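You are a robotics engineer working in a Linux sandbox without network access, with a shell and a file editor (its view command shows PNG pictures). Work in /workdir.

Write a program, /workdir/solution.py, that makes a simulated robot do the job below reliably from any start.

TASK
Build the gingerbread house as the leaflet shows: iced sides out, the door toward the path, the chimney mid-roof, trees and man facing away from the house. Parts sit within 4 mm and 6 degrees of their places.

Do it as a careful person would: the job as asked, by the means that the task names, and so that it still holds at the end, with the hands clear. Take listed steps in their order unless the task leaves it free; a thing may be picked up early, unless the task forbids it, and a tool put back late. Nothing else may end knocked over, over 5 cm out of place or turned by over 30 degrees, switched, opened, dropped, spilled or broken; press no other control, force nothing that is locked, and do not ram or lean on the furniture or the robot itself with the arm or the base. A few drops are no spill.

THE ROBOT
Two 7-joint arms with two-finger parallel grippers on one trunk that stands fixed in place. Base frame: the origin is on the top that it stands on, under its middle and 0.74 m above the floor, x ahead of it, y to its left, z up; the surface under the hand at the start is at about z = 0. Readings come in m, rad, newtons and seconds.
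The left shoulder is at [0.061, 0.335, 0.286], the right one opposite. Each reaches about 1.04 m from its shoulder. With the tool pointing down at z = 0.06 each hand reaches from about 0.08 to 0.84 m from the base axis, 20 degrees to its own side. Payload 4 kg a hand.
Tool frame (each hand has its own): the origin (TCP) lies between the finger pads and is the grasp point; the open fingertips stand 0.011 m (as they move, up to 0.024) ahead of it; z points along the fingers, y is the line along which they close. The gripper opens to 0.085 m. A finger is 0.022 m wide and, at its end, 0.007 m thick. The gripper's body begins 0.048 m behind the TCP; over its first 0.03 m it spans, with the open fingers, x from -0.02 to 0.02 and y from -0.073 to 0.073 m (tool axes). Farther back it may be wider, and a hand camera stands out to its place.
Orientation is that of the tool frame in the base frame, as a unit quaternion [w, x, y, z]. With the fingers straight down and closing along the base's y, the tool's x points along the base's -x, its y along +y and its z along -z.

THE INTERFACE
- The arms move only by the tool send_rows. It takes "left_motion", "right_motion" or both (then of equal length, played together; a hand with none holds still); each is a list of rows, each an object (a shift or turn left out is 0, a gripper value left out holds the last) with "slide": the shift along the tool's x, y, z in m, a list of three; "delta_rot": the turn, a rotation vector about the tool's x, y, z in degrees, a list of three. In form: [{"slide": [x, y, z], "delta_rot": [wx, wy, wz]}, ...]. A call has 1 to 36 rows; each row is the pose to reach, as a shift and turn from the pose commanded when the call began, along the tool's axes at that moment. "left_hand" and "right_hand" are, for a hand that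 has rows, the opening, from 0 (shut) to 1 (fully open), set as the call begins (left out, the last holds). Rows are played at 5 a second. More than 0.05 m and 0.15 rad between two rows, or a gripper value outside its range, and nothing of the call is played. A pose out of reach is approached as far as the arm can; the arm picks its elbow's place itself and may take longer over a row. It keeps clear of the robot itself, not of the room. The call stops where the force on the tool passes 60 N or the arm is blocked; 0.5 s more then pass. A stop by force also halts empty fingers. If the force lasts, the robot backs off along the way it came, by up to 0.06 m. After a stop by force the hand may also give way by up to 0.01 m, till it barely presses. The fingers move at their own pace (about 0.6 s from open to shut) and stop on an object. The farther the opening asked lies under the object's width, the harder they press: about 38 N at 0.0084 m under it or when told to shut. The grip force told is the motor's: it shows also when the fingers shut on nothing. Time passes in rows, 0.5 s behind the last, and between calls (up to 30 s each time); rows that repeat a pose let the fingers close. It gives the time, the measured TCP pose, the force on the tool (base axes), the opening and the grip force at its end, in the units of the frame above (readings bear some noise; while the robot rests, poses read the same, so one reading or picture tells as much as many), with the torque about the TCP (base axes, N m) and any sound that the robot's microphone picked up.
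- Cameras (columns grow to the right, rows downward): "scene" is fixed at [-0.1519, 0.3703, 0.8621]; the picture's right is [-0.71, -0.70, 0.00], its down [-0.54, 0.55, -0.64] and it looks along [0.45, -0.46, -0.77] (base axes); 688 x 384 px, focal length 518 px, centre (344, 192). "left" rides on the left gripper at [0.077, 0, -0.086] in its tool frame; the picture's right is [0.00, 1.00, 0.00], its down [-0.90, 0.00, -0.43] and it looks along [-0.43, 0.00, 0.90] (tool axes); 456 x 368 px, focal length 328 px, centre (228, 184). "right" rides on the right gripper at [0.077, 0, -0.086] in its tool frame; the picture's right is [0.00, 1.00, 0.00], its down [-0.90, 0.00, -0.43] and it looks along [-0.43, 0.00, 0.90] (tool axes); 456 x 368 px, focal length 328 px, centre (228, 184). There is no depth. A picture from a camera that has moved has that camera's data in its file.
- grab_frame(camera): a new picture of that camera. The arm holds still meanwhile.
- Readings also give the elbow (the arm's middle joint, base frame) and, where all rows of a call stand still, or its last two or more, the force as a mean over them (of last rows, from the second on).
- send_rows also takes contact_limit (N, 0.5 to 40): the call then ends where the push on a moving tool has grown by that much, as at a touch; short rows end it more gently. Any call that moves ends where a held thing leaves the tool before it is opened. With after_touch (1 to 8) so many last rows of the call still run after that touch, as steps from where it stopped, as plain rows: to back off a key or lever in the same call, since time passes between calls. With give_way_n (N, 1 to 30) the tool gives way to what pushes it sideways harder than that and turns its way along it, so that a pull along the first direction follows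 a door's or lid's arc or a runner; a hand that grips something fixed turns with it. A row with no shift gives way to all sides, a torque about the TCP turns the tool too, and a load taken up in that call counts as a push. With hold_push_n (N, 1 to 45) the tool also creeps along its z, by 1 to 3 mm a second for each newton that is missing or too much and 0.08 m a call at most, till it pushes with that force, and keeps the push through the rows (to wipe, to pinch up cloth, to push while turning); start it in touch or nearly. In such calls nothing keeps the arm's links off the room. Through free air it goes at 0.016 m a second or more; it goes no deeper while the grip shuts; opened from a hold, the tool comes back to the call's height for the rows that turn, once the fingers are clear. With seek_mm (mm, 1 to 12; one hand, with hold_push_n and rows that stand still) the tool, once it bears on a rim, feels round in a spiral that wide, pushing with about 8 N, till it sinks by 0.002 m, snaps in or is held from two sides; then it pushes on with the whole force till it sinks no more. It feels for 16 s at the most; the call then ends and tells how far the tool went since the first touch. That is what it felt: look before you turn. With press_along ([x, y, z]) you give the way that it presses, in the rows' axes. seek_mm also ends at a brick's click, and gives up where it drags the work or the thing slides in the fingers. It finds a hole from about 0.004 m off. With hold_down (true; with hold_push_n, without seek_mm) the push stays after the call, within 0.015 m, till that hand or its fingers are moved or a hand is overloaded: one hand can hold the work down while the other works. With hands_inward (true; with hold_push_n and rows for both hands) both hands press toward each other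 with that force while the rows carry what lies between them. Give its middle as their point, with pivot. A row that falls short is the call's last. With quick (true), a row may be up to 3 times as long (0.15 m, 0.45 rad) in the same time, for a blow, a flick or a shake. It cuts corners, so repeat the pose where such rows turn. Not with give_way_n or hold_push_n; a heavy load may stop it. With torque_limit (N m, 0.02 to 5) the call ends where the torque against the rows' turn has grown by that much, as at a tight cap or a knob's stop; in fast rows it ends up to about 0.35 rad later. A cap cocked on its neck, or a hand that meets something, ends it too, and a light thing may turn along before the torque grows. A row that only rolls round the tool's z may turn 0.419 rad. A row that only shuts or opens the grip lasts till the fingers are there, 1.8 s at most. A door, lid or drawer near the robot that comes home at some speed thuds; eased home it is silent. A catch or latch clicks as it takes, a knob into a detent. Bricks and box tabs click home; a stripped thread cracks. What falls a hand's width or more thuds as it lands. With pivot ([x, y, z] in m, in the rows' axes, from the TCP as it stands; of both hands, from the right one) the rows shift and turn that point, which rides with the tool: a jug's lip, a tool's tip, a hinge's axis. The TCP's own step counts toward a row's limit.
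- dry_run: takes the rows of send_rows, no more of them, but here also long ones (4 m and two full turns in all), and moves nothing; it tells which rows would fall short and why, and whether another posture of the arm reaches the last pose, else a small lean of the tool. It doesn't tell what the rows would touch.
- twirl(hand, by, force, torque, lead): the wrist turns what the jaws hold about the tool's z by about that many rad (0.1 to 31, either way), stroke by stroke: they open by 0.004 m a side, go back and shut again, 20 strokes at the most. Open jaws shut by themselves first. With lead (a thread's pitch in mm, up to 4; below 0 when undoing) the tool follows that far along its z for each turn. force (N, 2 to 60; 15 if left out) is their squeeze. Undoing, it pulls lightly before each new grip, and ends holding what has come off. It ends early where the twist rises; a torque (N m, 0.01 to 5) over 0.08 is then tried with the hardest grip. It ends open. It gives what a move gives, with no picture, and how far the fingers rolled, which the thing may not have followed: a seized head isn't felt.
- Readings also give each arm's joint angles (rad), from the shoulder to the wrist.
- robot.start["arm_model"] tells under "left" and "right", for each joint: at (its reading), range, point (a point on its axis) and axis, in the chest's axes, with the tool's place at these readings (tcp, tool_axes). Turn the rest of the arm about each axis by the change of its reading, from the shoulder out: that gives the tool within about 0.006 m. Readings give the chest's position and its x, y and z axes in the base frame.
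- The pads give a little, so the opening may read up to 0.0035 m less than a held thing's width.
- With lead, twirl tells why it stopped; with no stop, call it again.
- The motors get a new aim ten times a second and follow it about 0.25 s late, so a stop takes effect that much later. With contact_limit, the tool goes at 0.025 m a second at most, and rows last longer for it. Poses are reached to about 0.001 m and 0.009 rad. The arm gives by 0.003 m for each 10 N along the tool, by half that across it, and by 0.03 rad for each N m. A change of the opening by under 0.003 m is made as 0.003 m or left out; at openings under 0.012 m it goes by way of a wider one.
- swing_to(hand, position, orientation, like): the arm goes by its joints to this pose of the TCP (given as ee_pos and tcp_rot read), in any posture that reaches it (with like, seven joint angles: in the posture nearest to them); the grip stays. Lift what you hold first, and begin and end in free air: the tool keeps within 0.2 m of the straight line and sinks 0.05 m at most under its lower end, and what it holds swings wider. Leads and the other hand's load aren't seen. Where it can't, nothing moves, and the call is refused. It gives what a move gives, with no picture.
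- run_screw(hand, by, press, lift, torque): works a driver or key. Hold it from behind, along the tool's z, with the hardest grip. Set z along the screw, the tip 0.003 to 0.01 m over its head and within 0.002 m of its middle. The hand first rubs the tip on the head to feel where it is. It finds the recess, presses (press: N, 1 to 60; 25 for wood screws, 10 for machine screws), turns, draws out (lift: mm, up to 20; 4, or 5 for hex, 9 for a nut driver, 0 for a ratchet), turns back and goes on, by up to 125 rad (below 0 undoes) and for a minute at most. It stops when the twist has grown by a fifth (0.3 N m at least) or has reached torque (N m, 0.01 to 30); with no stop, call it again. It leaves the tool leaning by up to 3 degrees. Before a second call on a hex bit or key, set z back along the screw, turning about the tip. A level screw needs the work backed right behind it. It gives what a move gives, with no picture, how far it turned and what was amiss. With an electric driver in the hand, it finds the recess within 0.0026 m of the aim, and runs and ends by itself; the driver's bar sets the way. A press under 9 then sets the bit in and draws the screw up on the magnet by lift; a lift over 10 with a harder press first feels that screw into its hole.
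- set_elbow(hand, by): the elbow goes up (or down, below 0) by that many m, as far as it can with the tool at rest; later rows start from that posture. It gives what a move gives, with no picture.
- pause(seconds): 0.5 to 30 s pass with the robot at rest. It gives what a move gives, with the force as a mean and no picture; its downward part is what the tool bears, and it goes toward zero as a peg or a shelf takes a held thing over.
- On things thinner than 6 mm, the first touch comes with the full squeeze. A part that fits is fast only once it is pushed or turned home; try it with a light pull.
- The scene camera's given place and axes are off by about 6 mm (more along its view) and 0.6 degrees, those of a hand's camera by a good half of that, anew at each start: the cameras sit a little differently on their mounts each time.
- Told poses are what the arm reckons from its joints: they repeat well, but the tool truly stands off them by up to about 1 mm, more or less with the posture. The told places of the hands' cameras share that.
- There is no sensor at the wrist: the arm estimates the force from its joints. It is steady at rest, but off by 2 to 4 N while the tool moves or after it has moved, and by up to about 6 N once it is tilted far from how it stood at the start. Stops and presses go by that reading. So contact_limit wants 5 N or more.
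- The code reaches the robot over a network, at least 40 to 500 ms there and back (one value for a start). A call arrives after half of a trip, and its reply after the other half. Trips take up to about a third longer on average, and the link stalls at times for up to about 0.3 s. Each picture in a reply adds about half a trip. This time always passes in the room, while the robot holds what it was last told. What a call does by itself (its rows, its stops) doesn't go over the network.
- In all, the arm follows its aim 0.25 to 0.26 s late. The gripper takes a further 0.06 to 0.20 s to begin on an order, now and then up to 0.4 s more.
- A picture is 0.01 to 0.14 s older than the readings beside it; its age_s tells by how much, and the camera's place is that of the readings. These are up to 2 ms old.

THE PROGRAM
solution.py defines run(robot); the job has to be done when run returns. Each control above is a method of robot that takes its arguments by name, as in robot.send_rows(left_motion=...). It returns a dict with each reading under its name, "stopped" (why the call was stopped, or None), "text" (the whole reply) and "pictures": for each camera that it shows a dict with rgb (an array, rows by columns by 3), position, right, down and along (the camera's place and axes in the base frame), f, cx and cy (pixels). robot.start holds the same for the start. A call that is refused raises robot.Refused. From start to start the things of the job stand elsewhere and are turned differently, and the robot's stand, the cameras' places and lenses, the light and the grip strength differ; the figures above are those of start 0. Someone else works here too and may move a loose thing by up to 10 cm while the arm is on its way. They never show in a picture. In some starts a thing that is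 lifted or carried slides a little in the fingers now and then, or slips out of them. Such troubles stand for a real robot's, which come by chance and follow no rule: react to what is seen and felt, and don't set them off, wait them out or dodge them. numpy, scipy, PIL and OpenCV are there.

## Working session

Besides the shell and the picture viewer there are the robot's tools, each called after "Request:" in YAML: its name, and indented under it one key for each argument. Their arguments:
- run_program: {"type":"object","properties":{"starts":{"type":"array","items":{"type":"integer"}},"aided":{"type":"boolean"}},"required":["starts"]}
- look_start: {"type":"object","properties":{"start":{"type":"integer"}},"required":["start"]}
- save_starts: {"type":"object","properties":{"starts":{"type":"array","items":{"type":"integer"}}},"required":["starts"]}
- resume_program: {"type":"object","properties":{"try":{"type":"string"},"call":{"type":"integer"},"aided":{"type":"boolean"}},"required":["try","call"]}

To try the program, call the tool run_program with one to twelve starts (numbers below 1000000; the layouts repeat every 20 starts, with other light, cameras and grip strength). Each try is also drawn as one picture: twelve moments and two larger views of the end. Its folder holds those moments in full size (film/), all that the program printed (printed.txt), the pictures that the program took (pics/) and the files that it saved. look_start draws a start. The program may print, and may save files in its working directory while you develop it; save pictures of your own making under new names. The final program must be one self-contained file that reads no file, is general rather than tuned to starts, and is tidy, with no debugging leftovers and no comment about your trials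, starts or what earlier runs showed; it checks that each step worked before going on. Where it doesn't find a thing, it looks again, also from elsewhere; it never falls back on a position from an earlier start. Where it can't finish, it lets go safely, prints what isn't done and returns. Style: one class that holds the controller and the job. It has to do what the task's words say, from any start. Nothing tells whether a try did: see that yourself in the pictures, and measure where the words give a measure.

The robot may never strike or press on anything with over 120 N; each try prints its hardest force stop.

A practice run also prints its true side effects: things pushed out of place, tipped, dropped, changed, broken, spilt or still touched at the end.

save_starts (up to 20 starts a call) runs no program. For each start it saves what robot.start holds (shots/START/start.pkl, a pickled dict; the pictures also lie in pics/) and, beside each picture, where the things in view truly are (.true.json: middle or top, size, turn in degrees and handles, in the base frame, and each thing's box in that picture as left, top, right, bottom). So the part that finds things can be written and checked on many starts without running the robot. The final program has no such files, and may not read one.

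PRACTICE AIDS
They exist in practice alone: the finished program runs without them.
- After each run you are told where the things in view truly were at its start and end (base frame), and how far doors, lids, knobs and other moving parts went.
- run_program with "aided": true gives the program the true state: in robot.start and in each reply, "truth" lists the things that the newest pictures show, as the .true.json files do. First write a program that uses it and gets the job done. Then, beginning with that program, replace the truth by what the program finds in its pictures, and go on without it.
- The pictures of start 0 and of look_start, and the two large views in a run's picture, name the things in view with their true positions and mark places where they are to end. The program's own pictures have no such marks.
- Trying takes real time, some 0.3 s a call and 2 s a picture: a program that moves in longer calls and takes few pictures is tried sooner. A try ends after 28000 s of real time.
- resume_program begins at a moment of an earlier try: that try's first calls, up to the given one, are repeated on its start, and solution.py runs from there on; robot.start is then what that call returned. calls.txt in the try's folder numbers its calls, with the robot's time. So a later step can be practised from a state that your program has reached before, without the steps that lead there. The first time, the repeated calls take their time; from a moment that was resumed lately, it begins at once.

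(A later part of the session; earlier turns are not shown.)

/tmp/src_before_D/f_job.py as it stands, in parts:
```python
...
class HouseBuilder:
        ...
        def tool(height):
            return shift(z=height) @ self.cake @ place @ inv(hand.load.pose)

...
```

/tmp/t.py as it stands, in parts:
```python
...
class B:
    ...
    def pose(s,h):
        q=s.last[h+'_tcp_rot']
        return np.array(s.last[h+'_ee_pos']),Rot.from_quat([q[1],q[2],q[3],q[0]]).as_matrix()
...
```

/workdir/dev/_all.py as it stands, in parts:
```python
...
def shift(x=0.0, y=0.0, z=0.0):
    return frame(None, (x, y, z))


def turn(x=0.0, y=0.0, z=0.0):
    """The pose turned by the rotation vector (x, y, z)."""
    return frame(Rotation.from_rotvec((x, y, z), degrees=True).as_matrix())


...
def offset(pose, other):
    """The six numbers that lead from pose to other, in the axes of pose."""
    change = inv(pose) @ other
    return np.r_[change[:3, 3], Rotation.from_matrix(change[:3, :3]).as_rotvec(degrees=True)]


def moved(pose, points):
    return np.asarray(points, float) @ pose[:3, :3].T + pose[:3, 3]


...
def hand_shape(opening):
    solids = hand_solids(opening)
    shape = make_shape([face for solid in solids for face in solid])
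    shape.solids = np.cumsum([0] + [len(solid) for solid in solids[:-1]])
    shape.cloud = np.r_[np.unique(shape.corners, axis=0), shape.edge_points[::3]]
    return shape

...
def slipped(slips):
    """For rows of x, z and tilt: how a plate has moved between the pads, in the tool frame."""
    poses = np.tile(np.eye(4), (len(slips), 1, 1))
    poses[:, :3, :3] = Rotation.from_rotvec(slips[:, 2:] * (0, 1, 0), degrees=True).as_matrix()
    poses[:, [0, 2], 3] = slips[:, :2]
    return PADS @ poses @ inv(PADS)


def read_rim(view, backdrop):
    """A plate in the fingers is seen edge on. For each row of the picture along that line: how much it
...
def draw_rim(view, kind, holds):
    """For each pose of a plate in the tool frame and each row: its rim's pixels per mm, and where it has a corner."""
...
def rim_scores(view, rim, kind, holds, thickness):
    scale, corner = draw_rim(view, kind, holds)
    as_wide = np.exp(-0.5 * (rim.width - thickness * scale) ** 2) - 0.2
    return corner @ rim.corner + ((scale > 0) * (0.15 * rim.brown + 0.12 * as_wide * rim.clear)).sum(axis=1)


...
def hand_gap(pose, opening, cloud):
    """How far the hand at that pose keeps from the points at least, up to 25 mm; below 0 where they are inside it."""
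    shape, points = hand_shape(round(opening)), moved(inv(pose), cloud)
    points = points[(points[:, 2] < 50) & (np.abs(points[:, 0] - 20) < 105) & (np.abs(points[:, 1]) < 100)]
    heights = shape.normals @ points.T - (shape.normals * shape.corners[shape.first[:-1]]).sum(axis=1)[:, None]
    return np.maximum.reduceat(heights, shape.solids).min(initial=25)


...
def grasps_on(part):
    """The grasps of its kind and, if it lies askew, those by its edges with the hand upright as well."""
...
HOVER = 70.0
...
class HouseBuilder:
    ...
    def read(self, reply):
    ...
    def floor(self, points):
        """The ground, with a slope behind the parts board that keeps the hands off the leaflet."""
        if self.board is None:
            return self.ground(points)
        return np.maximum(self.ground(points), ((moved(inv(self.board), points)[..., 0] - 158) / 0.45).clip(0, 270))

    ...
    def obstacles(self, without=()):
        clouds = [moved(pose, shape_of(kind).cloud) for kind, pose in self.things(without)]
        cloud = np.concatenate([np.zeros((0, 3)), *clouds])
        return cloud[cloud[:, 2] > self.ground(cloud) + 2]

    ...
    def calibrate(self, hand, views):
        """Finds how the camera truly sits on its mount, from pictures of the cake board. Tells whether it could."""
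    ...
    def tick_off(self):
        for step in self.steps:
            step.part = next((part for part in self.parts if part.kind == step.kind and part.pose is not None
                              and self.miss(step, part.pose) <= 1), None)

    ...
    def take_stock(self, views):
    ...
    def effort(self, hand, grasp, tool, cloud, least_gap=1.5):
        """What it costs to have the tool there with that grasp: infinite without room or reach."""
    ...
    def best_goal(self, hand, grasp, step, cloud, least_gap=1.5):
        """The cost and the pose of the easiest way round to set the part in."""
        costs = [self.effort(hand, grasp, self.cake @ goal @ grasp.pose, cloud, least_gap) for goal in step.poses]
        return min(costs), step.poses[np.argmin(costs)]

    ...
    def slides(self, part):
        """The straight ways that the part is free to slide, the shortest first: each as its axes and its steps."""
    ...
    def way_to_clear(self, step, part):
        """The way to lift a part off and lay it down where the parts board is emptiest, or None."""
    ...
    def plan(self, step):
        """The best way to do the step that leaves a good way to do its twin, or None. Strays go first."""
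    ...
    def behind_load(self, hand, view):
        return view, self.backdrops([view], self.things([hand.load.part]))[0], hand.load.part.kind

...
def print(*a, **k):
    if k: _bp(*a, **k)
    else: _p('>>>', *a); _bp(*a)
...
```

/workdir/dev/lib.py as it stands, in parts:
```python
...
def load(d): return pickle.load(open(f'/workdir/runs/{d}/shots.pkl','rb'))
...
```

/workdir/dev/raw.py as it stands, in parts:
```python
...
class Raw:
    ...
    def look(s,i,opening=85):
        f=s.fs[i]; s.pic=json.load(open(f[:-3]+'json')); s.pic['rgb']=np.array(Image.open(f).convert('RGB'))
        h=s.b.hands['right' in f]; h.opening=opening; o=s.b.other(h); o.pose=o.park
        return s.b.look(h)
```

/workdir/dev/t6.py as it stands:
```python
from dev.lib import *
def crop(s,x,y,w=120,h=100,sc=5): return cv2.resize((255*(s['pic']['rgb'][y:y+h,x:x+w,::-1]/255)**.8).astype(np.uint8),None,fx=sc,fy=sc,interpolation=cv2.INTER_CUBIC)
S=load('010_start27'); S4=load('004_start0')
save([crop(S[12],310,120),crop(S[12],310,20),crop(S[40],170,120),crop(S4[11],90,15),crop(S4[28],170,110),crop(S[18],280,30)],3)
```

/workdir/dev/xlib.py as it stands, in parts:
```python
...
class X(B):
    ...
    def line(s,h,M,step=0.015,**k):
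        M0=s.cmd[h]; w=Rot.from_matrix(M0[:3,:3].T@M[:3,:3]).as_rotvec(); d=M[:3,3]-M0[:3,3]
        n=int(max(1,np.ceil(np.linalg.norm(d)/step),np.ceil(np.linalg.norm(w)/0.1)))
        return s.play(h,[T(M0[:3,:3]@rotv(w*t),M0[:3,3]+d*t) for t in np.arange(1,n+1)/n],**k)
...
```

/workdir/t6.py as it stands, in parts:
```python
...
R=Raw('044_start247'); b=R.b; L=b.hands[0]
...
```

View /workdir/view/a.png

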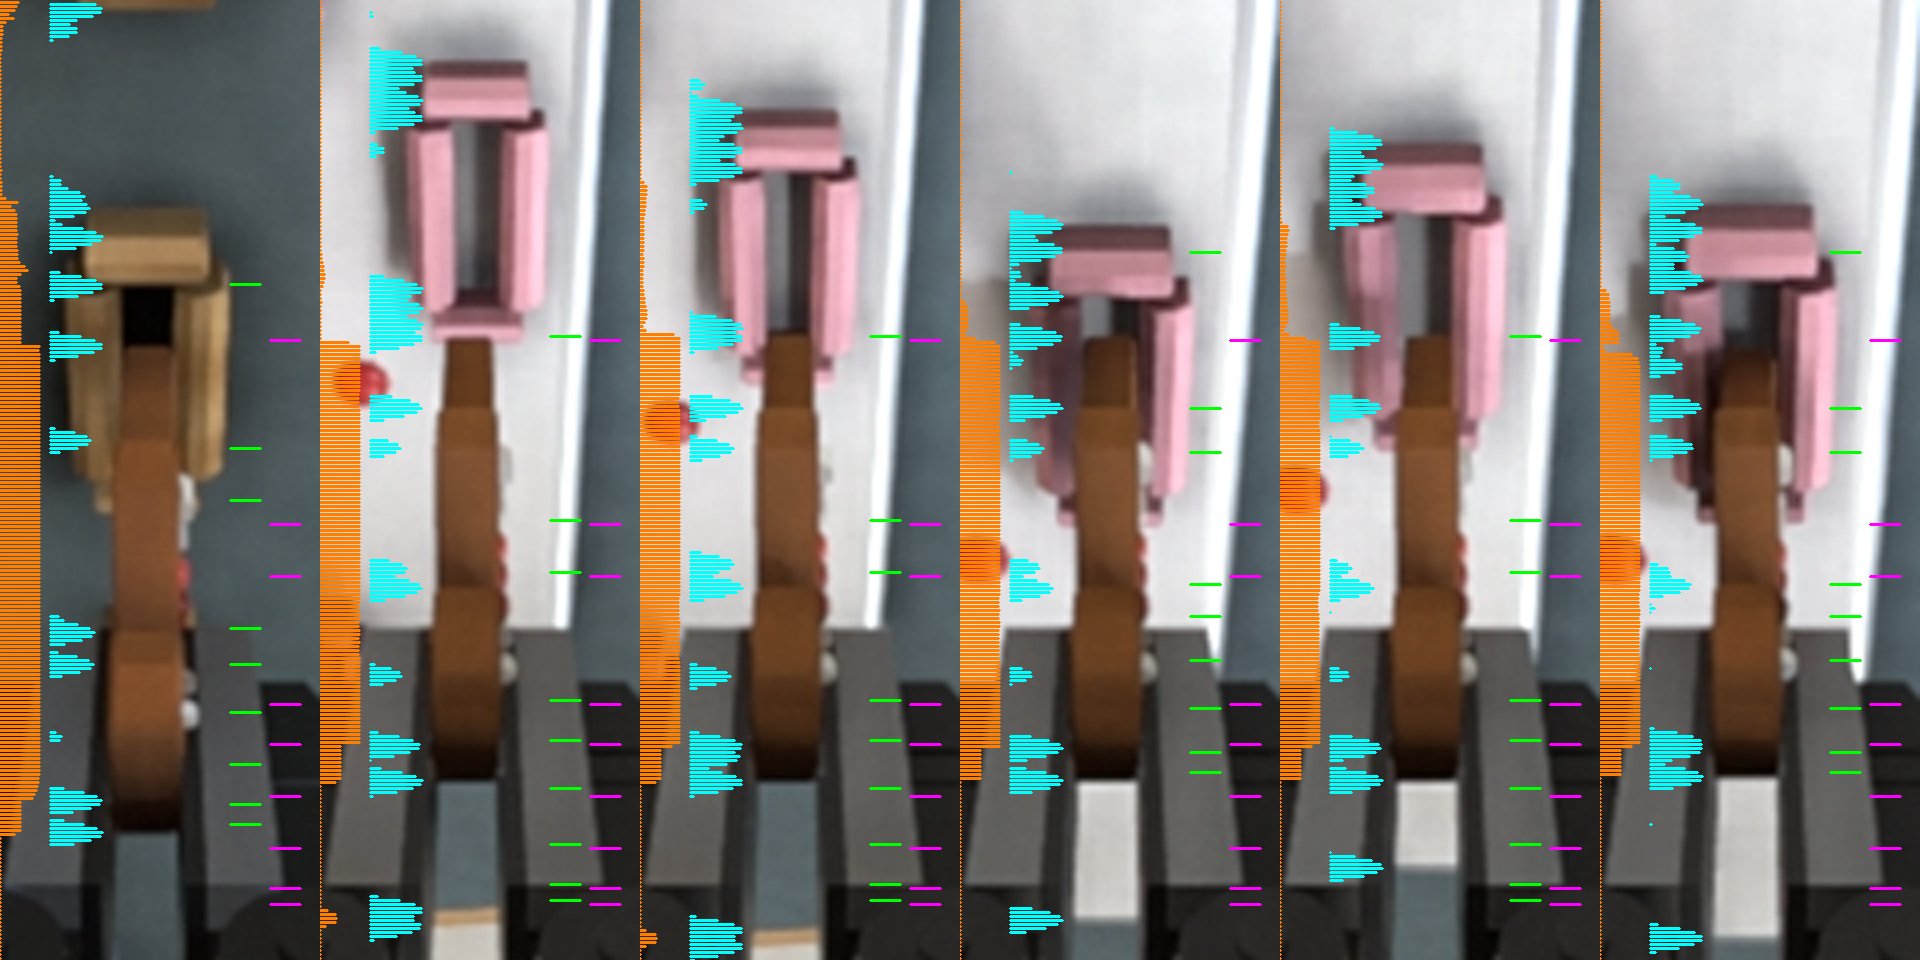

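```bash
cd /workdir && cat > t7.py <<'E'
exec(open('t6.py').read().split("ims=[]")[0])
ims=[]
for i in range(133,139):
    v=R.look(i,5); seen=b.behind_load(L,v); rim=read_rim(v,seen[1]); N=L.load.rim
    slips=np.mgrid[-4:20:49j,10:40:31j,-30:30:61j].reshape(3,-1).T
    sc=np.concatenate([rim_scores(v,rim,'man',slipped(s)@N.hold,N.thickness) for s in np.array_split(slips,20)])
    k=np.argsort(-sc)[:5]; print(i,[(slips[j].tolist(),round(sc[j],1)) for j in k]); z=np.abs(slips[:,2])<1.1; print('   no tilt',slips[z][sc[z].argmax()],sc[z].max(), 'down',-v.tool[2,:3])
    s=slips[k[0]]
    print('   vs goal',offset(b.cake@b.steps[9].poses[0]@turn(z=180),v.tool@slipped(s[None])[0]@hold), 'vs source', offset(mp,v.tool@slipped(s[None])[0]@hold))
    im=cv2.resize((v.rgb[60:300,188:268,::-1]*230).clip(0,255).astype(np.uint8),None,fx=4,fy=4,interpolation=cv2.INTER_CUBIC)
    sc_,co=draw_rim(v,'man',slipped(s[None])@N.hold)
    for r in np.flatnonzero(co[0]): cv2.line(im,(200,(r-60)*4+4),(260,(r-60)*4+4),(0,255,0),2)
    ims.append(im)
cv2.imwrite('view/a.png',np.hstack(ims))
E
./py t7.py
```

```text
[-0.6  0.  -0.1  0.   0.5  0. ] 5.798989645115522
133 [([16.5, 15.0, 11.0], np.float64(36.8)), ([17.5, 14.0, 11.0], np.float64(36.6)), ([17.5, 14.0, 12.0], np.float64(36.5)), ([17.0, 14.0, 11.0], np.float64(36.5)), ([17.0, 15.0, 12.0], np.float64(36.2))]
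   no tilt [11.5 19.  -1. ] 34.527148655364755 down [ 0.3 -0.   1. ]
   vs goal [118.4 170.9  10.7   8.3   9.  -83.2] vs source [-19.6   0.4  21.5  -0.   10.   -0.5]
134 [([7.0, 30.0, -15.0], np.float64(41.7)), ([8.0, 28.0, -15.0], np.float64(41.0)), ([7.0, 30.0, -14.0], np.float64(40.8)), ([7.5, 29.0, -15.0], np.float64(40.7)), ([6.0, 32.0, -14.0], np.float64(40.5))]
   no tilt [ 9. 35. -1.] 28.433334521993856 down [0.3 0.  1. ]
   vs goal [ 13.9  -0.6  41.5  -0.2 -14.5  -0.2] vs source [ 137.  -124.2   56.2    9.3  -12.8   82.4]
135 [([8.0, 27.0, -15.0], np.float64(45.0)), ([7.0, 30.0, -14.0], np.float64(44.6)), ([8.0, 28.0, -15.0], np.float64(44.5)), ([8.0, 28.0, -13.0], np.float64(44.5)), ([7.0, 30.0, -13.0], np.float64(44.4))]
   no tilt [13. 24.  0.] 32.04728809406331 down [ 0.3 -0.   1. ]
   vs goal [  6.8   0.6  40.2   0.2 -14.8   0.2] vs source [ 135.  -131.1   54.9    9.8  -12.8   82.8]
136 [([8.0, 28.0, -15.0], np.float64(42.2)), ([10.0, 21.0, -16.0], np.float64(41.9)), ([10.0, 22.0, -15.0], np.float64(41.7)), ([10.5, 21.0, -15.0], np.float64(41.5)), ([7.5, 29.0, -15.0], np.float64(41.3))]
   no tilt [12.5 26.   0. ] 35.379415723091185 down [ 0.3 -0.   1. ]
   vs goal [  7.4   0.2   5.7   0.2 -14.8   0.2] vs source [ 136.3 -130.8   20.4    9.8  -12.8   82.8]
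137 [([8.0, 28.0, -15.0], np.float64(40.8)), ([7.0, 30.0, -15.0], np.float64(40.6)), ([7.0, 30.0, -14.0], np.float64(40.4)), ([7.5, 29.0, -15.0], np.float64(40.3)), ([10.0, 21.0, -16.0], np.float64(40.2))]
   no tilt [12.5 26.   0. ] 30.549622418421393 down [0.2 0.  1. ]
   vs goal [ 13.7   0.7  14.3  -0.2 -14.4  -0.3] vs source [ 136.4 -124.4   28.9    9.2  -12.8   82.4]
138 [([8.0, 24.0, -20.0], np.float64(41.3)), ([10.5, 22.0, -14.0], np.float64(41.2)), ([10.5, 22.0, -15.0], np.float64(41.0)), ([10.5, 21.0, -16.0], np.float64(40.7)), ([10.0, 22.0, -15.0], np.float64(40.6))]
   no tilt [13. 25. -1.] 35.6989702213088 down [0.2 0.  1. ]
   vs goal [ 14.7   0.    5.1  -0.  -19.2   0. ] vs source [ 137.3 -123.5   19.8   12.8  -16.5   82.4]
```

View /workdir/view/a.png

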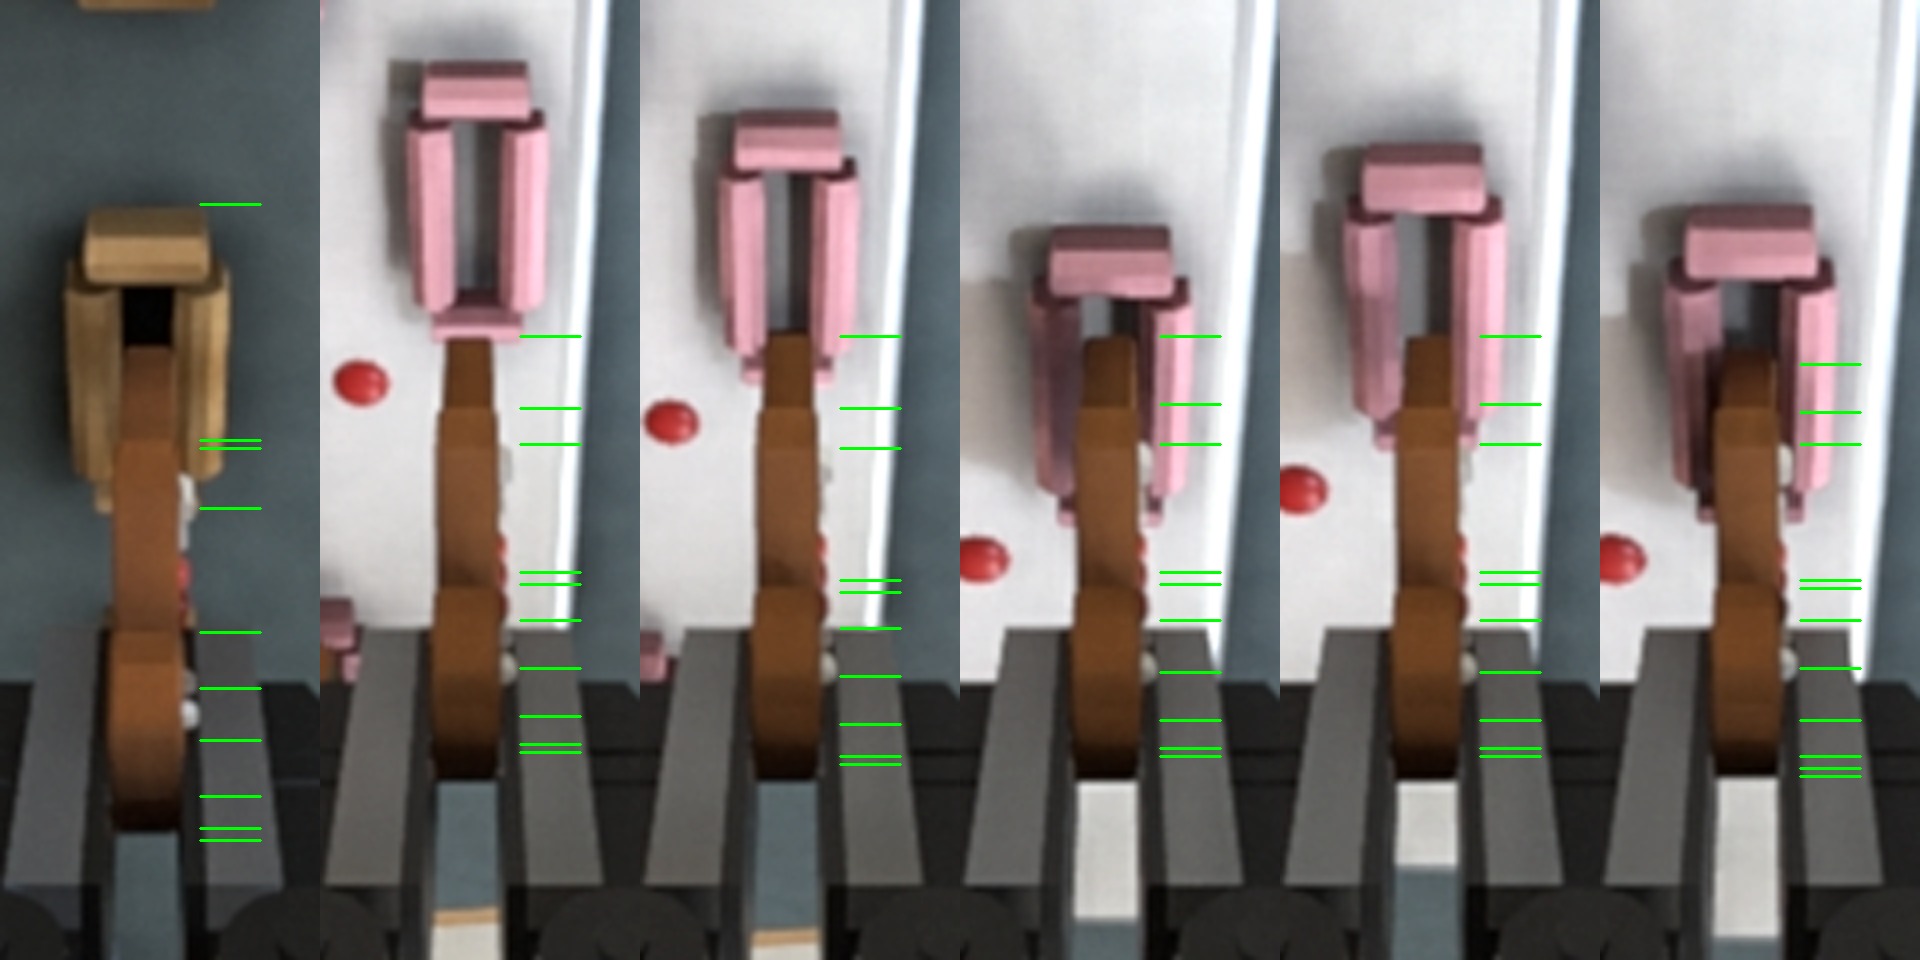

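```bash
cd /workdir && cat > t8.py <<'E'
from dev.raw import *
import time
np.set_printoptions(precision=1,suppress=True,linewidth=200)
R=Raw('044_start247'); b=R.b; L,Rt=b.hands
b.cake,b.board,mp,L.mount,L.tint,g=pickle.load(open('dev/s247.pkl','rb'))
vs=[R.look(i) for i in (10,11,12)]
print(b.calibrate(Rt,vs),six(Rt.mount),six(b.cake))
for st,p in zip(b.steps[:9],b.parts): p.pose=b.cake@st.poses[0]
b.tick_off(); man=b.parts[9]; man.pose=None; man.last=b.cake@b.steps[9].poses[0]
print([f.split('/')[-1] for f in R.fs[141:]])
for rng in ((141,153),(141,158),(141,163)):
    vs=[R.look(i) for i in range(*rng)]
    for seed in range(2):
        b.rng=np.random.default_rng(seed); man.pose=None; t=time.time()
        print(rng,b.take_stock(vs),None if man.pose is None else offset(b.cake,man.pose),[int(bool(s.part)) for s in b.steps],time.time()-t)
        if man.pose is not None: keep=man.pose
pickle.dump((b.cake,b.board,keep,[p.pose for p in b.parts],Rt.mount,Rt.tint),open('dev/s247b.pkl','wb'))
man.pose=keep
w=b.plan(b.steps[9]); print(w and (w.cost,w.hand.name,six(w.grasp.pose),w.grasp.hold,w.aside))
E
./py t8.py
```

```text
True [ 2.6  1.8  5.1 -0.3  0.6 -0.8] [361.   41.6  22.    0.    0.   -5.9]
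['483_left.png', '485_left.png', '488_left.png', '491_left.png', '493_left.png', '495_left.png', '499_right.png', '501_right.png', '505_right.png', '507_right.png', '509_right.png', '511_right.png', '514_right.png', '516_right.png', '519_right.png', '521_right.png', '523_right.png', '526_right.png', '528_right.png', '530_right.png', '532_right.png', '535_left.png', '537_left.png', '542_left.png', '544_left.png', '546_left.png', '548_left.png']
(141, 153) True [ 27.1 -81.6  23.9  -0.5  96.8   0.7] [1, 1, 1, 1, 1, 1, 1, 1, 1, 0] 11.46195912361145
(141, 153) True [ 27.1 -81.6  23.9  -0.5  96.8   0.6] [1, 1, 1, 1, 1, 1, 1, 1, 1, 0] 11.455649375915527
(141, 158) True [ 27.8 -81.6  23.4  -1.1  97.    0.3] [1, 1, 1, 1, 1, 1, 1, 1, 1, 0] 16.76021695137024
(141, 158) True [ 27.8 -81.6  23.4  -1.1  97.1   0.3] [1, 1, 1, 1, 1, 1, 1, 1, 1, 0] 15.952186822891235
(141, 163) True [ 27.5 -81.6  23.3  -0.7  96.9   0.5] [1, 1, 1, 1, 1, 1, 1, 1, 1, 0] 20.232682943344116
(141, 163) True [ 27.5 -81.6  23.3  -0.7  96.9   0.5] [1, 1, 1, 1, 1, 1, 1, 1, 1, 0] 20.62640905380249
None
```

```bash
cd /workdir && cat > t9.py <<'E'
from dev.raw import *
import time
np.set_printoptions(precision=1,suppress=True,linewidth=200)
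R=Raw('044_start247'); b=R.b; L,Rt=b.hands
b.cake,b.board,mp,ps,Rt.mount,Rt.tint=pickle.load(open('dev/s247b.pkl','rb'))
for p,P in zip(b.parts,ps): p.pose=P
b.tick_off(); man=b.parts[9]; step=b.steps[9]
cloud=b.obstacles([man])
for g in grasps_on(man):
    tool=man.pose@g.pose
    if tool[2,2]>-0.4: continue
    corners=moved(tool,hand_shape(round(g.width)).corners)
    gap=min(*(hand_gap(shift(z=up)@tool,g.width,cloud) for up in (0,7,14,21)),*(hand_gap(tool@shift(z=-back),g.opening,cloud) for back in (0,25,HOVER)))
    print(g.hold,six(g.pose),'c %.1f'%g.cost,'floor %.1f gap %.1f'%((corners[:,2]-b.floor(corners)).min(),gap),['%.1f'%b.effort(h,g,tool,cloud) for h in b.hands],['%.1f'%b.best_goal(h,g,step,cloud)[0] for h in b.hands])
print([ (np.round(np.degrees(np.arctan2(a[1,0],a[0,0]))),len(s)) for a,s in b.slides(man)])
print(b.way_to_clear(step,man))
E
./py t9.py
```

```text
face [ -5.5   0.   35.5   0.  135.    0. ] c 1.1 floor -103.5 gap -6.9 ['inf', 'inf'] ['inf', 'inf']
face [ -5.5   0.   35.5 166.3   0.   68.9] c 1.1 floor -165.9 gap -6.9 ['inf', 'inf'] ['inf', 'inf']
face [-10.5   0.   40.5   0.  135.    0. ] c 1.3 floor -111.4 gap -5.7 ['inf', 'inf'] ['inf', 'inf']
face [-10.5   0.   40.5 166.3   0.   68.9] c 1.3 floor -173.5 gap -5.7 ['inf', 'inf'] ['inf', 'inf']
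face [ -4.6   0.   32.6   0.  120.    0. ] c 1.5 floor -6.4 gap -8.6 ['inf', 'inf'] ['inf', 'inf']
face [ -4.6   0.   32.6 155.9   0.   90. ] c 1.5 floor -103.4 gap -8.6 ['inf', 'inf'] ['inf', 'inf']
face [-10.7   0.   36.1   0.  120.    0. ] c 1.7 floor -10.1 gap -6.8 ['inf', 'inf'] ['inf', 'inf']
face [-10.7   0.   36.1 155.9   0.   90. ] c 1.7 floor -107.1 gap -6.8 ['inf', 'inf'] ['inf', 'inf']
face [-15.4   0.   45.4   0.  135.    0. ] c 1.9 floor -119.3 gap -0.1 ['inf', 'inf'] ['inf', 'inf']
face [-15.4   0.   45.4 166.3   0.   68.9] c 1.9 floor -177.7 gap -0.1 ['inf', 'inf'] ['inf', 'inf']
face [-3.9  0.  30.   0.  90.   0. ] c 2.2 floor -2.1 gap -8.0 ['inf', 'inf'] ['inf', 'inf']
face [ -3.9   0.   30.  127.3   0.  127.3] c 2.2 floor -2.1 gap -8.0 ['inf', 'inf'] ['inf', 'inf']
face [-16.7   0.   39.6   0.  120.    0. ] c 2.3 floor -13.8 gap -6.3 ['inf', 'inf'] ['inf', 'inf']
face [-16.7   0.   39.6 155.9   0.   90. ] c 2.3 floor -110.8 gap -6.3 ['inf', 'inf'] ['inf', 'inf']
face [-10.9   0.   30.    0.   90.    0. ] c 2.5 floor 4.9 gap -6.6 ['inf', 'inf'] ['inf', 'inf']
face [-10.9   0.   30.  127.3   0.  127.3] c 2.5 floor 4.9 gap -6.6 ['inf', 'inf'] ['inf', 'inf']
face [-5.1  0.  27.   0.  60.   0. ] c 3.0 floor -1.7 gap -10.4 ['inf', 'inf'] ['inf', 'inf']
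face [ -5.1   0.   27.   90.    0.  155.9] c 3.0 floor -1.7 gap -10.4 ['inf', 'inf'] ['inf', 'inf']
face [-17.9   0.   30.    0.   90.    0. ] c 3.1 floor 11.8 gap -6.9 ['inf', 'inf'] ['inf', 'inf']
face [-17.9   0.   30.  127.3   0.  127.3] c 3.1 floor 11.8 gap -6.9 ['inf', 'inf'] ['inf', 'inf']
face [-11.2   0.   23.5   0.   60.    0. ] c 3.2 floor 4.7 gap -9.6 ['inf', 'inf'] ['inf', 'inf']
face [-11.2   0.   23.5  90.    0.  155.9] c 3.2 floor 4.7 gap -9.6 ['inf', 'inf'] ['inf', 'inf']
face [-22.5   0.   52.5   0.  135.    0. ] c 3.5 floor -130.5 gap 1.3 ['inf', 'inf'] ['inf', 'inf']
face [-22.5   0.   52.5 166.3   0.   68.9] c 3.5 floor -188.9 gap 1.3 ['inf', 'inf'] ['inf', 'inf']
face [-8.6  0.  15.1  0.  30.   0. ] c 3.8 floor 0.6 gap -9.2 ['inf', 'inf'] ['inf', 'inf']
face [ -8.6   0.   15.1  46.6   0.  173.9] c 3.8 floor 6.5 gap -9.2 ['inf', 'inf'] ['inf', 'inf']
face [-17.2   0.   20.    0.   60.    0. ] c 3.8 floor 11.2 gap -7.5 ['inf', 'inf'] ['inf', 'inf']
face [-17.2   0.   20.   90.    0.  155.9] c 3.8 floor 11.2 gap -7.5 ['inf', 'inf'] ['inf', 'inf']
face [-25.4   0.   44.6   0.  120.    0. ] c 3.9 floor -19.1 gap 0.2 ['inf', 'inf'] ['inf', 'inf']
face [-25.4   0.   44.6 155.9   0.   90. ] c 3.9 floor -116.1 gap 0.2 ['inf', 'inf'] ['inf', 'inf']
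face [-12.1   0.    9.1   0.   30.    0. ] c 4.0 floor 4.8 gap -7.0 ['inf', 'inf'] ['inf', 'inf']
face [-12.1   0.    9.1  46.6   0.  173.9] c 4.0 floor 10.7 gap -7.0 ['inf', 'inf'] ['inf', 'inf']
face [-15.6   0.    3.    0.   30.    0. ] c 4.6 floor 9.0 gap -9.0 ['inf', 'inf'] ['inf', 'inf']
face [-15.6   0.    3.   46.6   0.  173.9] c 4.6 floor 14.9 gap -9.0 ['inf', 'inf'] ['inf', 'inf']
face [-27.9   0.   30.    0.   90.    0. ] c 4.7 floor 21.7 gap -3.2 ['inf', 'inf'] ['inf', 'inf']
face [-27.9   0.   30.  127.3   0.  127.3] c 4.7 floor 21.7 gap -3.2 ['inf', 'inf'] ['inf', 'inf']
face [-25.9   0.   15.    0.   60.    0. ] c 5.4 floor 20.4 gap -5.2 ['inf', 'inf'] ['inf', 'inf']
face [-25.9   0.   15.   90.    0.  155.9] c 5.4 floor 20.4 gap -5.2 ['inf', 'inf'] ['inf', 'inf']
face [-20.6   0.   -5.7   0.   30.    0. ] c 6.2 floor 20.9 gap -9.7 ['inf', 'inf'] ['inf', 'inf']
face [-20.6   0.   -5.7  46.6   0.  173.9] c 6.2 floor 20.9 gap -9.7 ['inf', 'inf'] ['inf', 'inf']
[(np.float64(-4.0), 4), (np.float64(-4.0), 7), (np.float64(-4.0), 10)]
None
```

```bash
cd /workdir && python - <<'E'
import glob,re,numpy as np
tot=0
for f in sorted(glob.glob('runs/*/log.txt')):
    run=f.split('/')[1]
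    if int(run[:3])<22: continue
    tot+=1
    last=None; out=[]
    for l in open(f):
        if 'PLAN' in l: last=None; plan=l.strip().split('grasp')[-1][:46]
        m=re.search(r'held L(\d+) ([a-z ]+) \[(.*?)\] (\[(.*?)\])? ?sup (.*)',l)
        if m:
            s=np.array(m.group(5).split(),float) if m.group(5) else None
            if s is not None and np.hypot(s[0],s[1])>3 and (last is None or np.abs(s-last).max()>2): out.append(f'   L{m.group(1)} {m.group(2)} {s} {plan} {m.group(6)[:95]}')
            last=s
    if out: print(run); print('\n'.join(out))
print(tot)
E
for r in runs/0{3,4}*; do n=$(grep -c slipped $r/printed.txt); [ "$n" != 0 ] && echo $r $(cat $r/printed.txt | tr '\n' ' ' | cut -c1-260); done
```

```text
022_start105
   L155 tree [-0.5 -3.  -2. ]  [  4.1   0.   48.1 178.5   0.  -23.5] w 5.8 c 0.77 0.51 w 5.5 ERR [-0.3 -1.8  0.4] yaw -91.1/-91.0 tilt 0
025_start200
   L24 wall [0. 4. 0.]  [  0.    0.   46.9   0.  180.    0. ] w 5.8 c 0.98 0.92 w 5.5 
025_start208
   L40 window gable [-0.5  5.   0. ]  [  0.    0.   83.8 180.    0.    0. ] w 5.8 c 0.94 0.81 w 6.0 
030_start211
   L42 window gable [-0.5  5.   0. ]  [  0.    0.   83.8   0.  180.    0. ] w 5.8 c 0.92 1.00 w 5.6 
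   L45 window gable [-0.5  5.  -3. ]  [  0.    0.   83.8   0.  180.    0. ] w 5.8 c 0.94 0.93 w 5.6 
030_start212
   L31 door gable [ 9. -8.  0.]  [  0.    0.   83.8   0.  180.    0. ] w 5.8 c 0.61 0.76 w 5.4 
   L84 tree [1.5 3.  0. ]  [ -8.2   0.   46.8   0.  150.    0. ] w 5.8 c 0.65 0.60 w 5.4 
   L86 tree [ 1.5  3.  -4. ]  [ -8.2   0.   46.8   0.  150.    0. ] w 5.8 c 0.90 0.81 w 5.4 
030_start215
   L32 door gable [-2. 10.  0.]  [  0.    0.   83.8 180.    0.    0. ] w 5.8 c 0.87 0.97 w 5.7 
030_start216
   L35 door gable [-0.5  4.   0. ]  [  0.    0.   83.8 180.    0.    0. ] w 5.8 c 0.62 0.72 w 5.6 
030_start217
   L15 wall [ 4.5 15.   0. ]  [  5.1   0.   50.2 178.5   0.  -23.5] w 5.8 c 0.77 0.62 w 5.6 
   L18 wall [ 1.5 15.   0. ]  [  5.1   0.   50.2 178.5   0.  -23.5] w 5.8 c 0.94 0.87 w 5.6 
   L82 tree [1. 4. 0.]  [ -4.1   0.   48.1   0.  165.    0. ] w 5.8 c 0.82 0.75 w 5.6 
030_start218
   L23 wall [-0.5  7.   0. ]  [  0.    0.   46.9 180.    0.    0. ] w 5.8 c 0.96 0.87 w 5.7 
   L24 wall [-0.5 10.   0. ]  [  0.    0.   46.9 180.    0.    0. ] w 5.8 c 0.94 0.91 w 5.7 
   L26 wall [ 0.  6. -2.]  [  0.    0.   46.9 180.    0.    0. ] w 5.8 c 0.92 0.92 w 5.7 
   L32 door gable [0. 4. 0.]  [  0.    0.   83.8 180.    0.    0. ] w 5.8 c 0.95 0.85 w 5.7 
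031_start211
   L16 wall [-1.5  5.   0. ]  [   5.1    0.    50.2   -0.  -165.    -0. ] w 0.97 0.88 w 5.6 ERR [-1.6  0.6 -6. ] yaw 1.4/1.0 tilt 0
   L32 door gable [0. 4. 0.]  [  0.    0.   83.8   0.  180.    0. ] w 5.8 c 0.94 0.97 w 5.6 ERR [-0.8 -0.6 -3.7] yaw -89.4/-89.0 tilt 0
032_start220
   L39 window gable [ 0. 18.  0.]  [  0.    0.   83.8 180.    0.    0. ] w 5.8 c 0.89 0.50 w 6.0 
   L40 window gable [ 0.5 23.   0. ]  [  0.    0.   83.8 180.    0.    0. ] w 5.8 c 0.93 0.83 w 6.0 
   L42 window gable [ 0.5 19.  -1. ]  [  0.    0.   83.8 180.    0.    0. ] w 5.8 c 1.00 0.97 w 6.0 
032_start221
   L96 tree [-0.5 -4.  13. ]  [  0.    0.   56.8 180.    0.    0. ] w 5.8 c 0.96 0.81 w 5.9 
032_start222
   L24 wall [-0.5  3.   0. ]  [  0.    0.   46.9   0.  180.    0. ] w 5.8 c 0.96 0.93 w 5.5 
   L77 tree [0. 7. 0.]  [  0.    0.   56.8 180.    0.    0. ] w 5.8 c 0.94 0.68 w 5.5 
032_start224
   L15 wall [-0.5 14.   0. ]  [  0.    0.   53.9   0.  180.    0. ] w 5.8 c 0.87 0.69 w 6.1 
032_start228
   L16 wall [-0.5  3.   0. ]  [  0.    0.   46.9   0.  180.    0. ] w 5.8 c 0.99 0.96 w 5.7 
   L40 window gable [0. 5. 0.]  [  0.    0.   83.8 180.    0.    0. ] w 5.8 c 0.97 0.87 w 6.0 
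   L68 tree [ 5. 19.  0.]  [ -4.1   0.   48.1   0.  165.    0. ] w 5.8 c 0.76 0.75 w 5.7 
032_start229
   L16 wall [0.5 4.  0. ]  [  0.    0.   53.9   0.  180.    0. ] w 5.8 c 0.94 0.81 w 5.6 
   L18 wall [ 0. -5.  4.]  [  0.    0.   53.9   0.  180.    0. ] w 5.8 c 0.97 0.66 w 5.6 
033_start224
   L233 man [ 3. 12.  0.]  [  5.4   0.   50.1 178.5   0.  -23.5] w 5.8 c 0.83 0.80 w 6.1 ERR [1.3 2.1 0.7] yaw -89.2/-89.0 tilt 0
   L238 man [1. 4. 0.]  [  5.4   0.   50.1 178.5   0.  -23.5] w 5.8 c 0.92 0.79 w 6.1 ERR [0.7 2.  0.9] yaw -89.1/-89.0 tilt 0
036_start120
   L44 wall [ 0.5 14.   0. ]  [-44.   16.6  31.2  90.    0.    0. ] w 62.4  0.87 0.78 w 5.8 ERR [-1.5  1.2 -9.3] yaw 178.6/179.0 tilt 2
   L46 wall [ 1. 12.  4.]  [-44.   16.6  31.2  90.    0.    0. ] w 62.4  0.91 0.88 w 5.8 ERR [-1.   1.2 -8. ] yaw 178.6/179.0 tilt 2
   L47 wall [1. 8. 4.]  [-44.   16.6  31.2  90.    0.    0. ] w 62.4  0.97 0.88 w 5.8 ERR [-1.3  0.7 -3.8] yaw 178.6/179.0 tilt 0
   L118 tree [3. 5. 0.]  [ 13.2   0.    9.7   0.  -30.    0. ] w 5.8 c 0.83 0.74 w 5.8 ERR [-0.4 -1.3 -1.6] yaw 32.1/31.0 tilt 77
   L152 tree [ 0.5 10.   0. ]  [  13.2    0.     9.7   46.6   -0.  -173.9] w 0.76 0.63 w 5.8 ERR [-0.5  6.5 -0.4] yaw -31.9/-42.0 tilt 71
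   L185 tree [-2.5 20.   0. ]  [ 13.2   0.    9.7   0.  -30.    0. ] w 5.8 c 0.86 0.75 w 5.8 ERR [0.5 1.  0.8] yaw 88.7/89.0 tilt 135
   L246 man [0.5 3.  0. ]  [  5.4   0.   50.1 178.5   0.  -23.5] w 5.8 c 0.70 0.72 w 5.8 ERR [ 0.5  1.8 -1.3] yaw -91.0/-91.0 tilt 5
036_start127
   L72 door gable [-1. -3.  1.]  [-49.  -15.2  33.8 -90.   -0.   -0. ] w 67.6  0.79 0.74 w 5.5 ERR [ 0.5 -0.4  2.1] yaw -6.3/-6.0 tilt 0
   L129 man [ 6.5 24.   0. ]  [  5.4   0.   50.1 178.5   0.  -23.5] w 5.8 c 0.17 0.19 w 4.0 ERR [ 1.1 34.6 48.2] yaw -89.2/92.0 tilt 99
036_start135
   L16 wall [-2.5  4.   0. ]  [  0.    0.   53.9   0.  180.    0. ] w 5.8 c 0.93 0.90 w 5.6 ERR [ 2.8  1.4 -4.3] yaw -0.8/-1.0 tilt 0
040_start120
   L15 tree [3. 5. 0.]  [ 13.2   0.    9.7   0.  -30.    0. ] w 5.8 c 0.79 0.65 w 5.8 ERR [ 0.  -0.2 -1.8] yaw 31.7/33.0 tilt 76
   L22 tree [-5.  7.  9.]  [ 13.2   0.    9.7   0.  -30.    0. ] w 5.8 c 0.82 0.71 w 5.8 ERR [-0.3 -0.1 -4.8] yaw -91.1/-91.0 tilt 2
041_start141
   L48 wall [2. 6. 0.]  [  0.    0.   53.9 180.    0.    0. ] w 5.8 c 0.73 0.68 w 5.9 ERR [ 1.6 -0.9 -7.5] yaw -3.0/-3.0 tilt 20
   L50 wall [ 3.5  6.  -9. ]  [  0.    0.   53.9 180.    0.    0. ] w 5.8 c 0.78 0.66 w 5.9 ERR [ 2.3 -0.9 -8. ] yaw -3.6/-4.0 tilt 20
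   L51 wall [  8.   5. -10.]  [  0.    0.   53.9 180.    0.    0. ] w 5.8 c 0.83 0.65 w 5.9 ERR [ 7.2 -1.4 -7.1] yaw -3.1/-3.0 tilt 19
   L54 wall [ 10.  -5. -18.]  [  0.    0.   53.9 180.    0.    0. ] w 5.8 c 0.70 0.72 w 5.9 ERR [ 5.8 -1.3 -4.5] yaw -3.3/-3.0 tilt 17
   L55 wall [ 10.5  -5.  -22. ]  [  0.    0.   53.9 180.    0.    0. ] w 5.8 c 0.85 0.87 w 5.9 ERR [ 5.3 -1.3 -6.8] yaw -3.6/-4.0 tilt 17
   L58 wall [ 10.5  -6.  -31. ]  [  0.    0.   53.9 180.    0.    0. ] w 5.8 c 0.89 0.83 w 5.9 ERR [ 2.8 -0.9 -5.5] yaw -3.0/-3.0 tilt 16
   L59 wall [ 11.5  -7.  -39. ]  [  0.    0.   53.9 180.    0.    0. ] w 5.8 c 0.97 0.95 w 5.9 ERR [ 1.3 -0.8 -3.7] yaw -3.5/-3.0 tilt 12
   L100 wall [-4. -2.  1.]  [21.  18.4 31.2 90.   0.   0. ] w 62.4 cost 1 0.72 0.57 w 5.9 ERR [-1.3 -1.  -1.7] yaw -3.3/-3.0 tilt 10
   L101 wall [-6. -4. 10.]  [21.  18.4 31.2 90.   0.   0. ] w 62.4 cost 1 0.59 0.42 w 5.9 ERR [-3.7 -1.1 -6.1] yaw -3.5/-3.0 tilt 10
041_start145
   L118 tree [ 0. 18.  0.]  [  0.    0.   56.8 180.    0.    0. ] w 5.8 c 0.73 0.69 w 6.0 ERR [ 0.7 -1.9 -0.6] yaw -92.4/-92.0 tilt 1
   L119 tree [ 0. 23.  0.]  [  0.    0.   56.8 180.    0.    0. ] w 5.8 c 0.95 0.91 w 5.7 ERR [ 0.2 -0.9 -1.8] yaw -90.8/-91.0 tilt 1
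041_start150
   L32 door gable [0. 5. 0.]  [  0.    0.   83.8   0.  180.    0. ] w 5.8 c 0.98 0.83 w 5.5 ERR [ 0.6 -0.6 -0.1] yaw -90.4/-90.0 tilt 0
runs/030_start217 Looking again: the right hand got no hold on the roof. Looking again: the tree slipped out of the left hand. The gingerbread house is built.
runs/032_start224 Looking again: the chimney slipped out of the right hand. Not in place: chimney.
runs/036_start120 Looking again: the wall slipped out of the right hand. Looking again: the right hand got no hold on the roof. Looking again: the tree slipped out of the right hand. Looking again: the tree is not where it was. Looking again: the tree is not where it was. Looki
runs/036_start122 Looking again: the door gable slipped out of the left hand. Looking again: the chimney slipped out of the right hand. Not in place: chimney.
runs/036_start124 Looking again: the roof slipped out of the left hand. Looking again: the right hand got no hold on the chimney. Looking again: the chimney slipped out of the right hand. Looking again: the left hand did not get where it was sent. Looking again: the left hand d
runs/036_start127 Looking again: the door gable slipped out of the left hand. Looking again: the chimney slipped out of the right hand. Looking again: the man slipped out of the left hand. The gingerbread house is built.
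runs/036_start131 Looking again: the roof slipped out of the right hand. Looking again: the roof is not where it was. Looking again: the chimney slipped out of the left hand. The gingerbread house is built.
runs/036_start132 Looking again: the window gable slipped out of the left hand. Looking again: the window gable had to be pushed to where it can be gripped. Not in place: window gable, roof, roof, chimney.
runs/036_start135 Looking again: the roof slipped out of the left hand. Looking again: the chimney slipped out of the left hand. Not in place: chimney.
runs/036_start138 Looking again: the roof slipped out of the left hand. Looking again: the tree slipped out of the right hand. Not in place: tree.
runs/041_start141 Looking again: the door gable slipped out of the left hand. Looking again: the wall does not go into its place. Looking again: the wall is not in its place. Looking again: the cake board is not to be made out. Looking again: the cake board is not to be made ou
runs/041_start143 Looking again: the roof slipped out of the right hand. Looking again: the chimney slipped out of the right hand. Looking again: the chimney is not where it was. The gingerbread house is built.
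runs/041_start145 Looking again: the door gable slipped out of the left hand. Looking again: the right hand got no hold on the roof. Looking again: the chimney slipped out of the left hand. The gingerbread house is built.
runs/041_start146 Looking again: the window gable slipped out of the left hand. Looking again: the chimney slipped out of the right hand. The gingerbread house is built.
runs/041_start149 Looking again: the wall slipped out of the right hand. Looking again: the chimney slipped out of the left hand. Looking again: the tree slipped out of the right hand. Looking again: the tree had to be pushed to where it can be gripped. Looking again: the tree
runs/041_start150 Looking again: the window gable slipped out of the left hand. Looking again: the man sits badly in the hand. Not in place: window gable, roof, roof, chimney.
runs/041_start153 Looking again: the roof slipped out of the left hand. Looking again: the tree slipped out of the left hand. The gingerbread house is built.
runs/041_start156 Looking again: the window gable slipped out of the left hand. Looking again: the chimney slipped out of the right hand. Looking again: the tree is not where it was. The gingerbread house is built.
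runs/044_start240 Looking again: the tree slipped out of the right hand. The gingerbread house is built.
runs/044_start247 Looking again: the roof slipped out of the right hand. Looking again: the right hand got no hold on the roof. Looking again: the roof slipped out of the right hand. Looking again: the man is not in its place. Not in place: man.Traceback (most recent call last):
  File "<stdin>", line 5, in <module>
ValueError: invalid literal for int() with base 10: 'fak'
```

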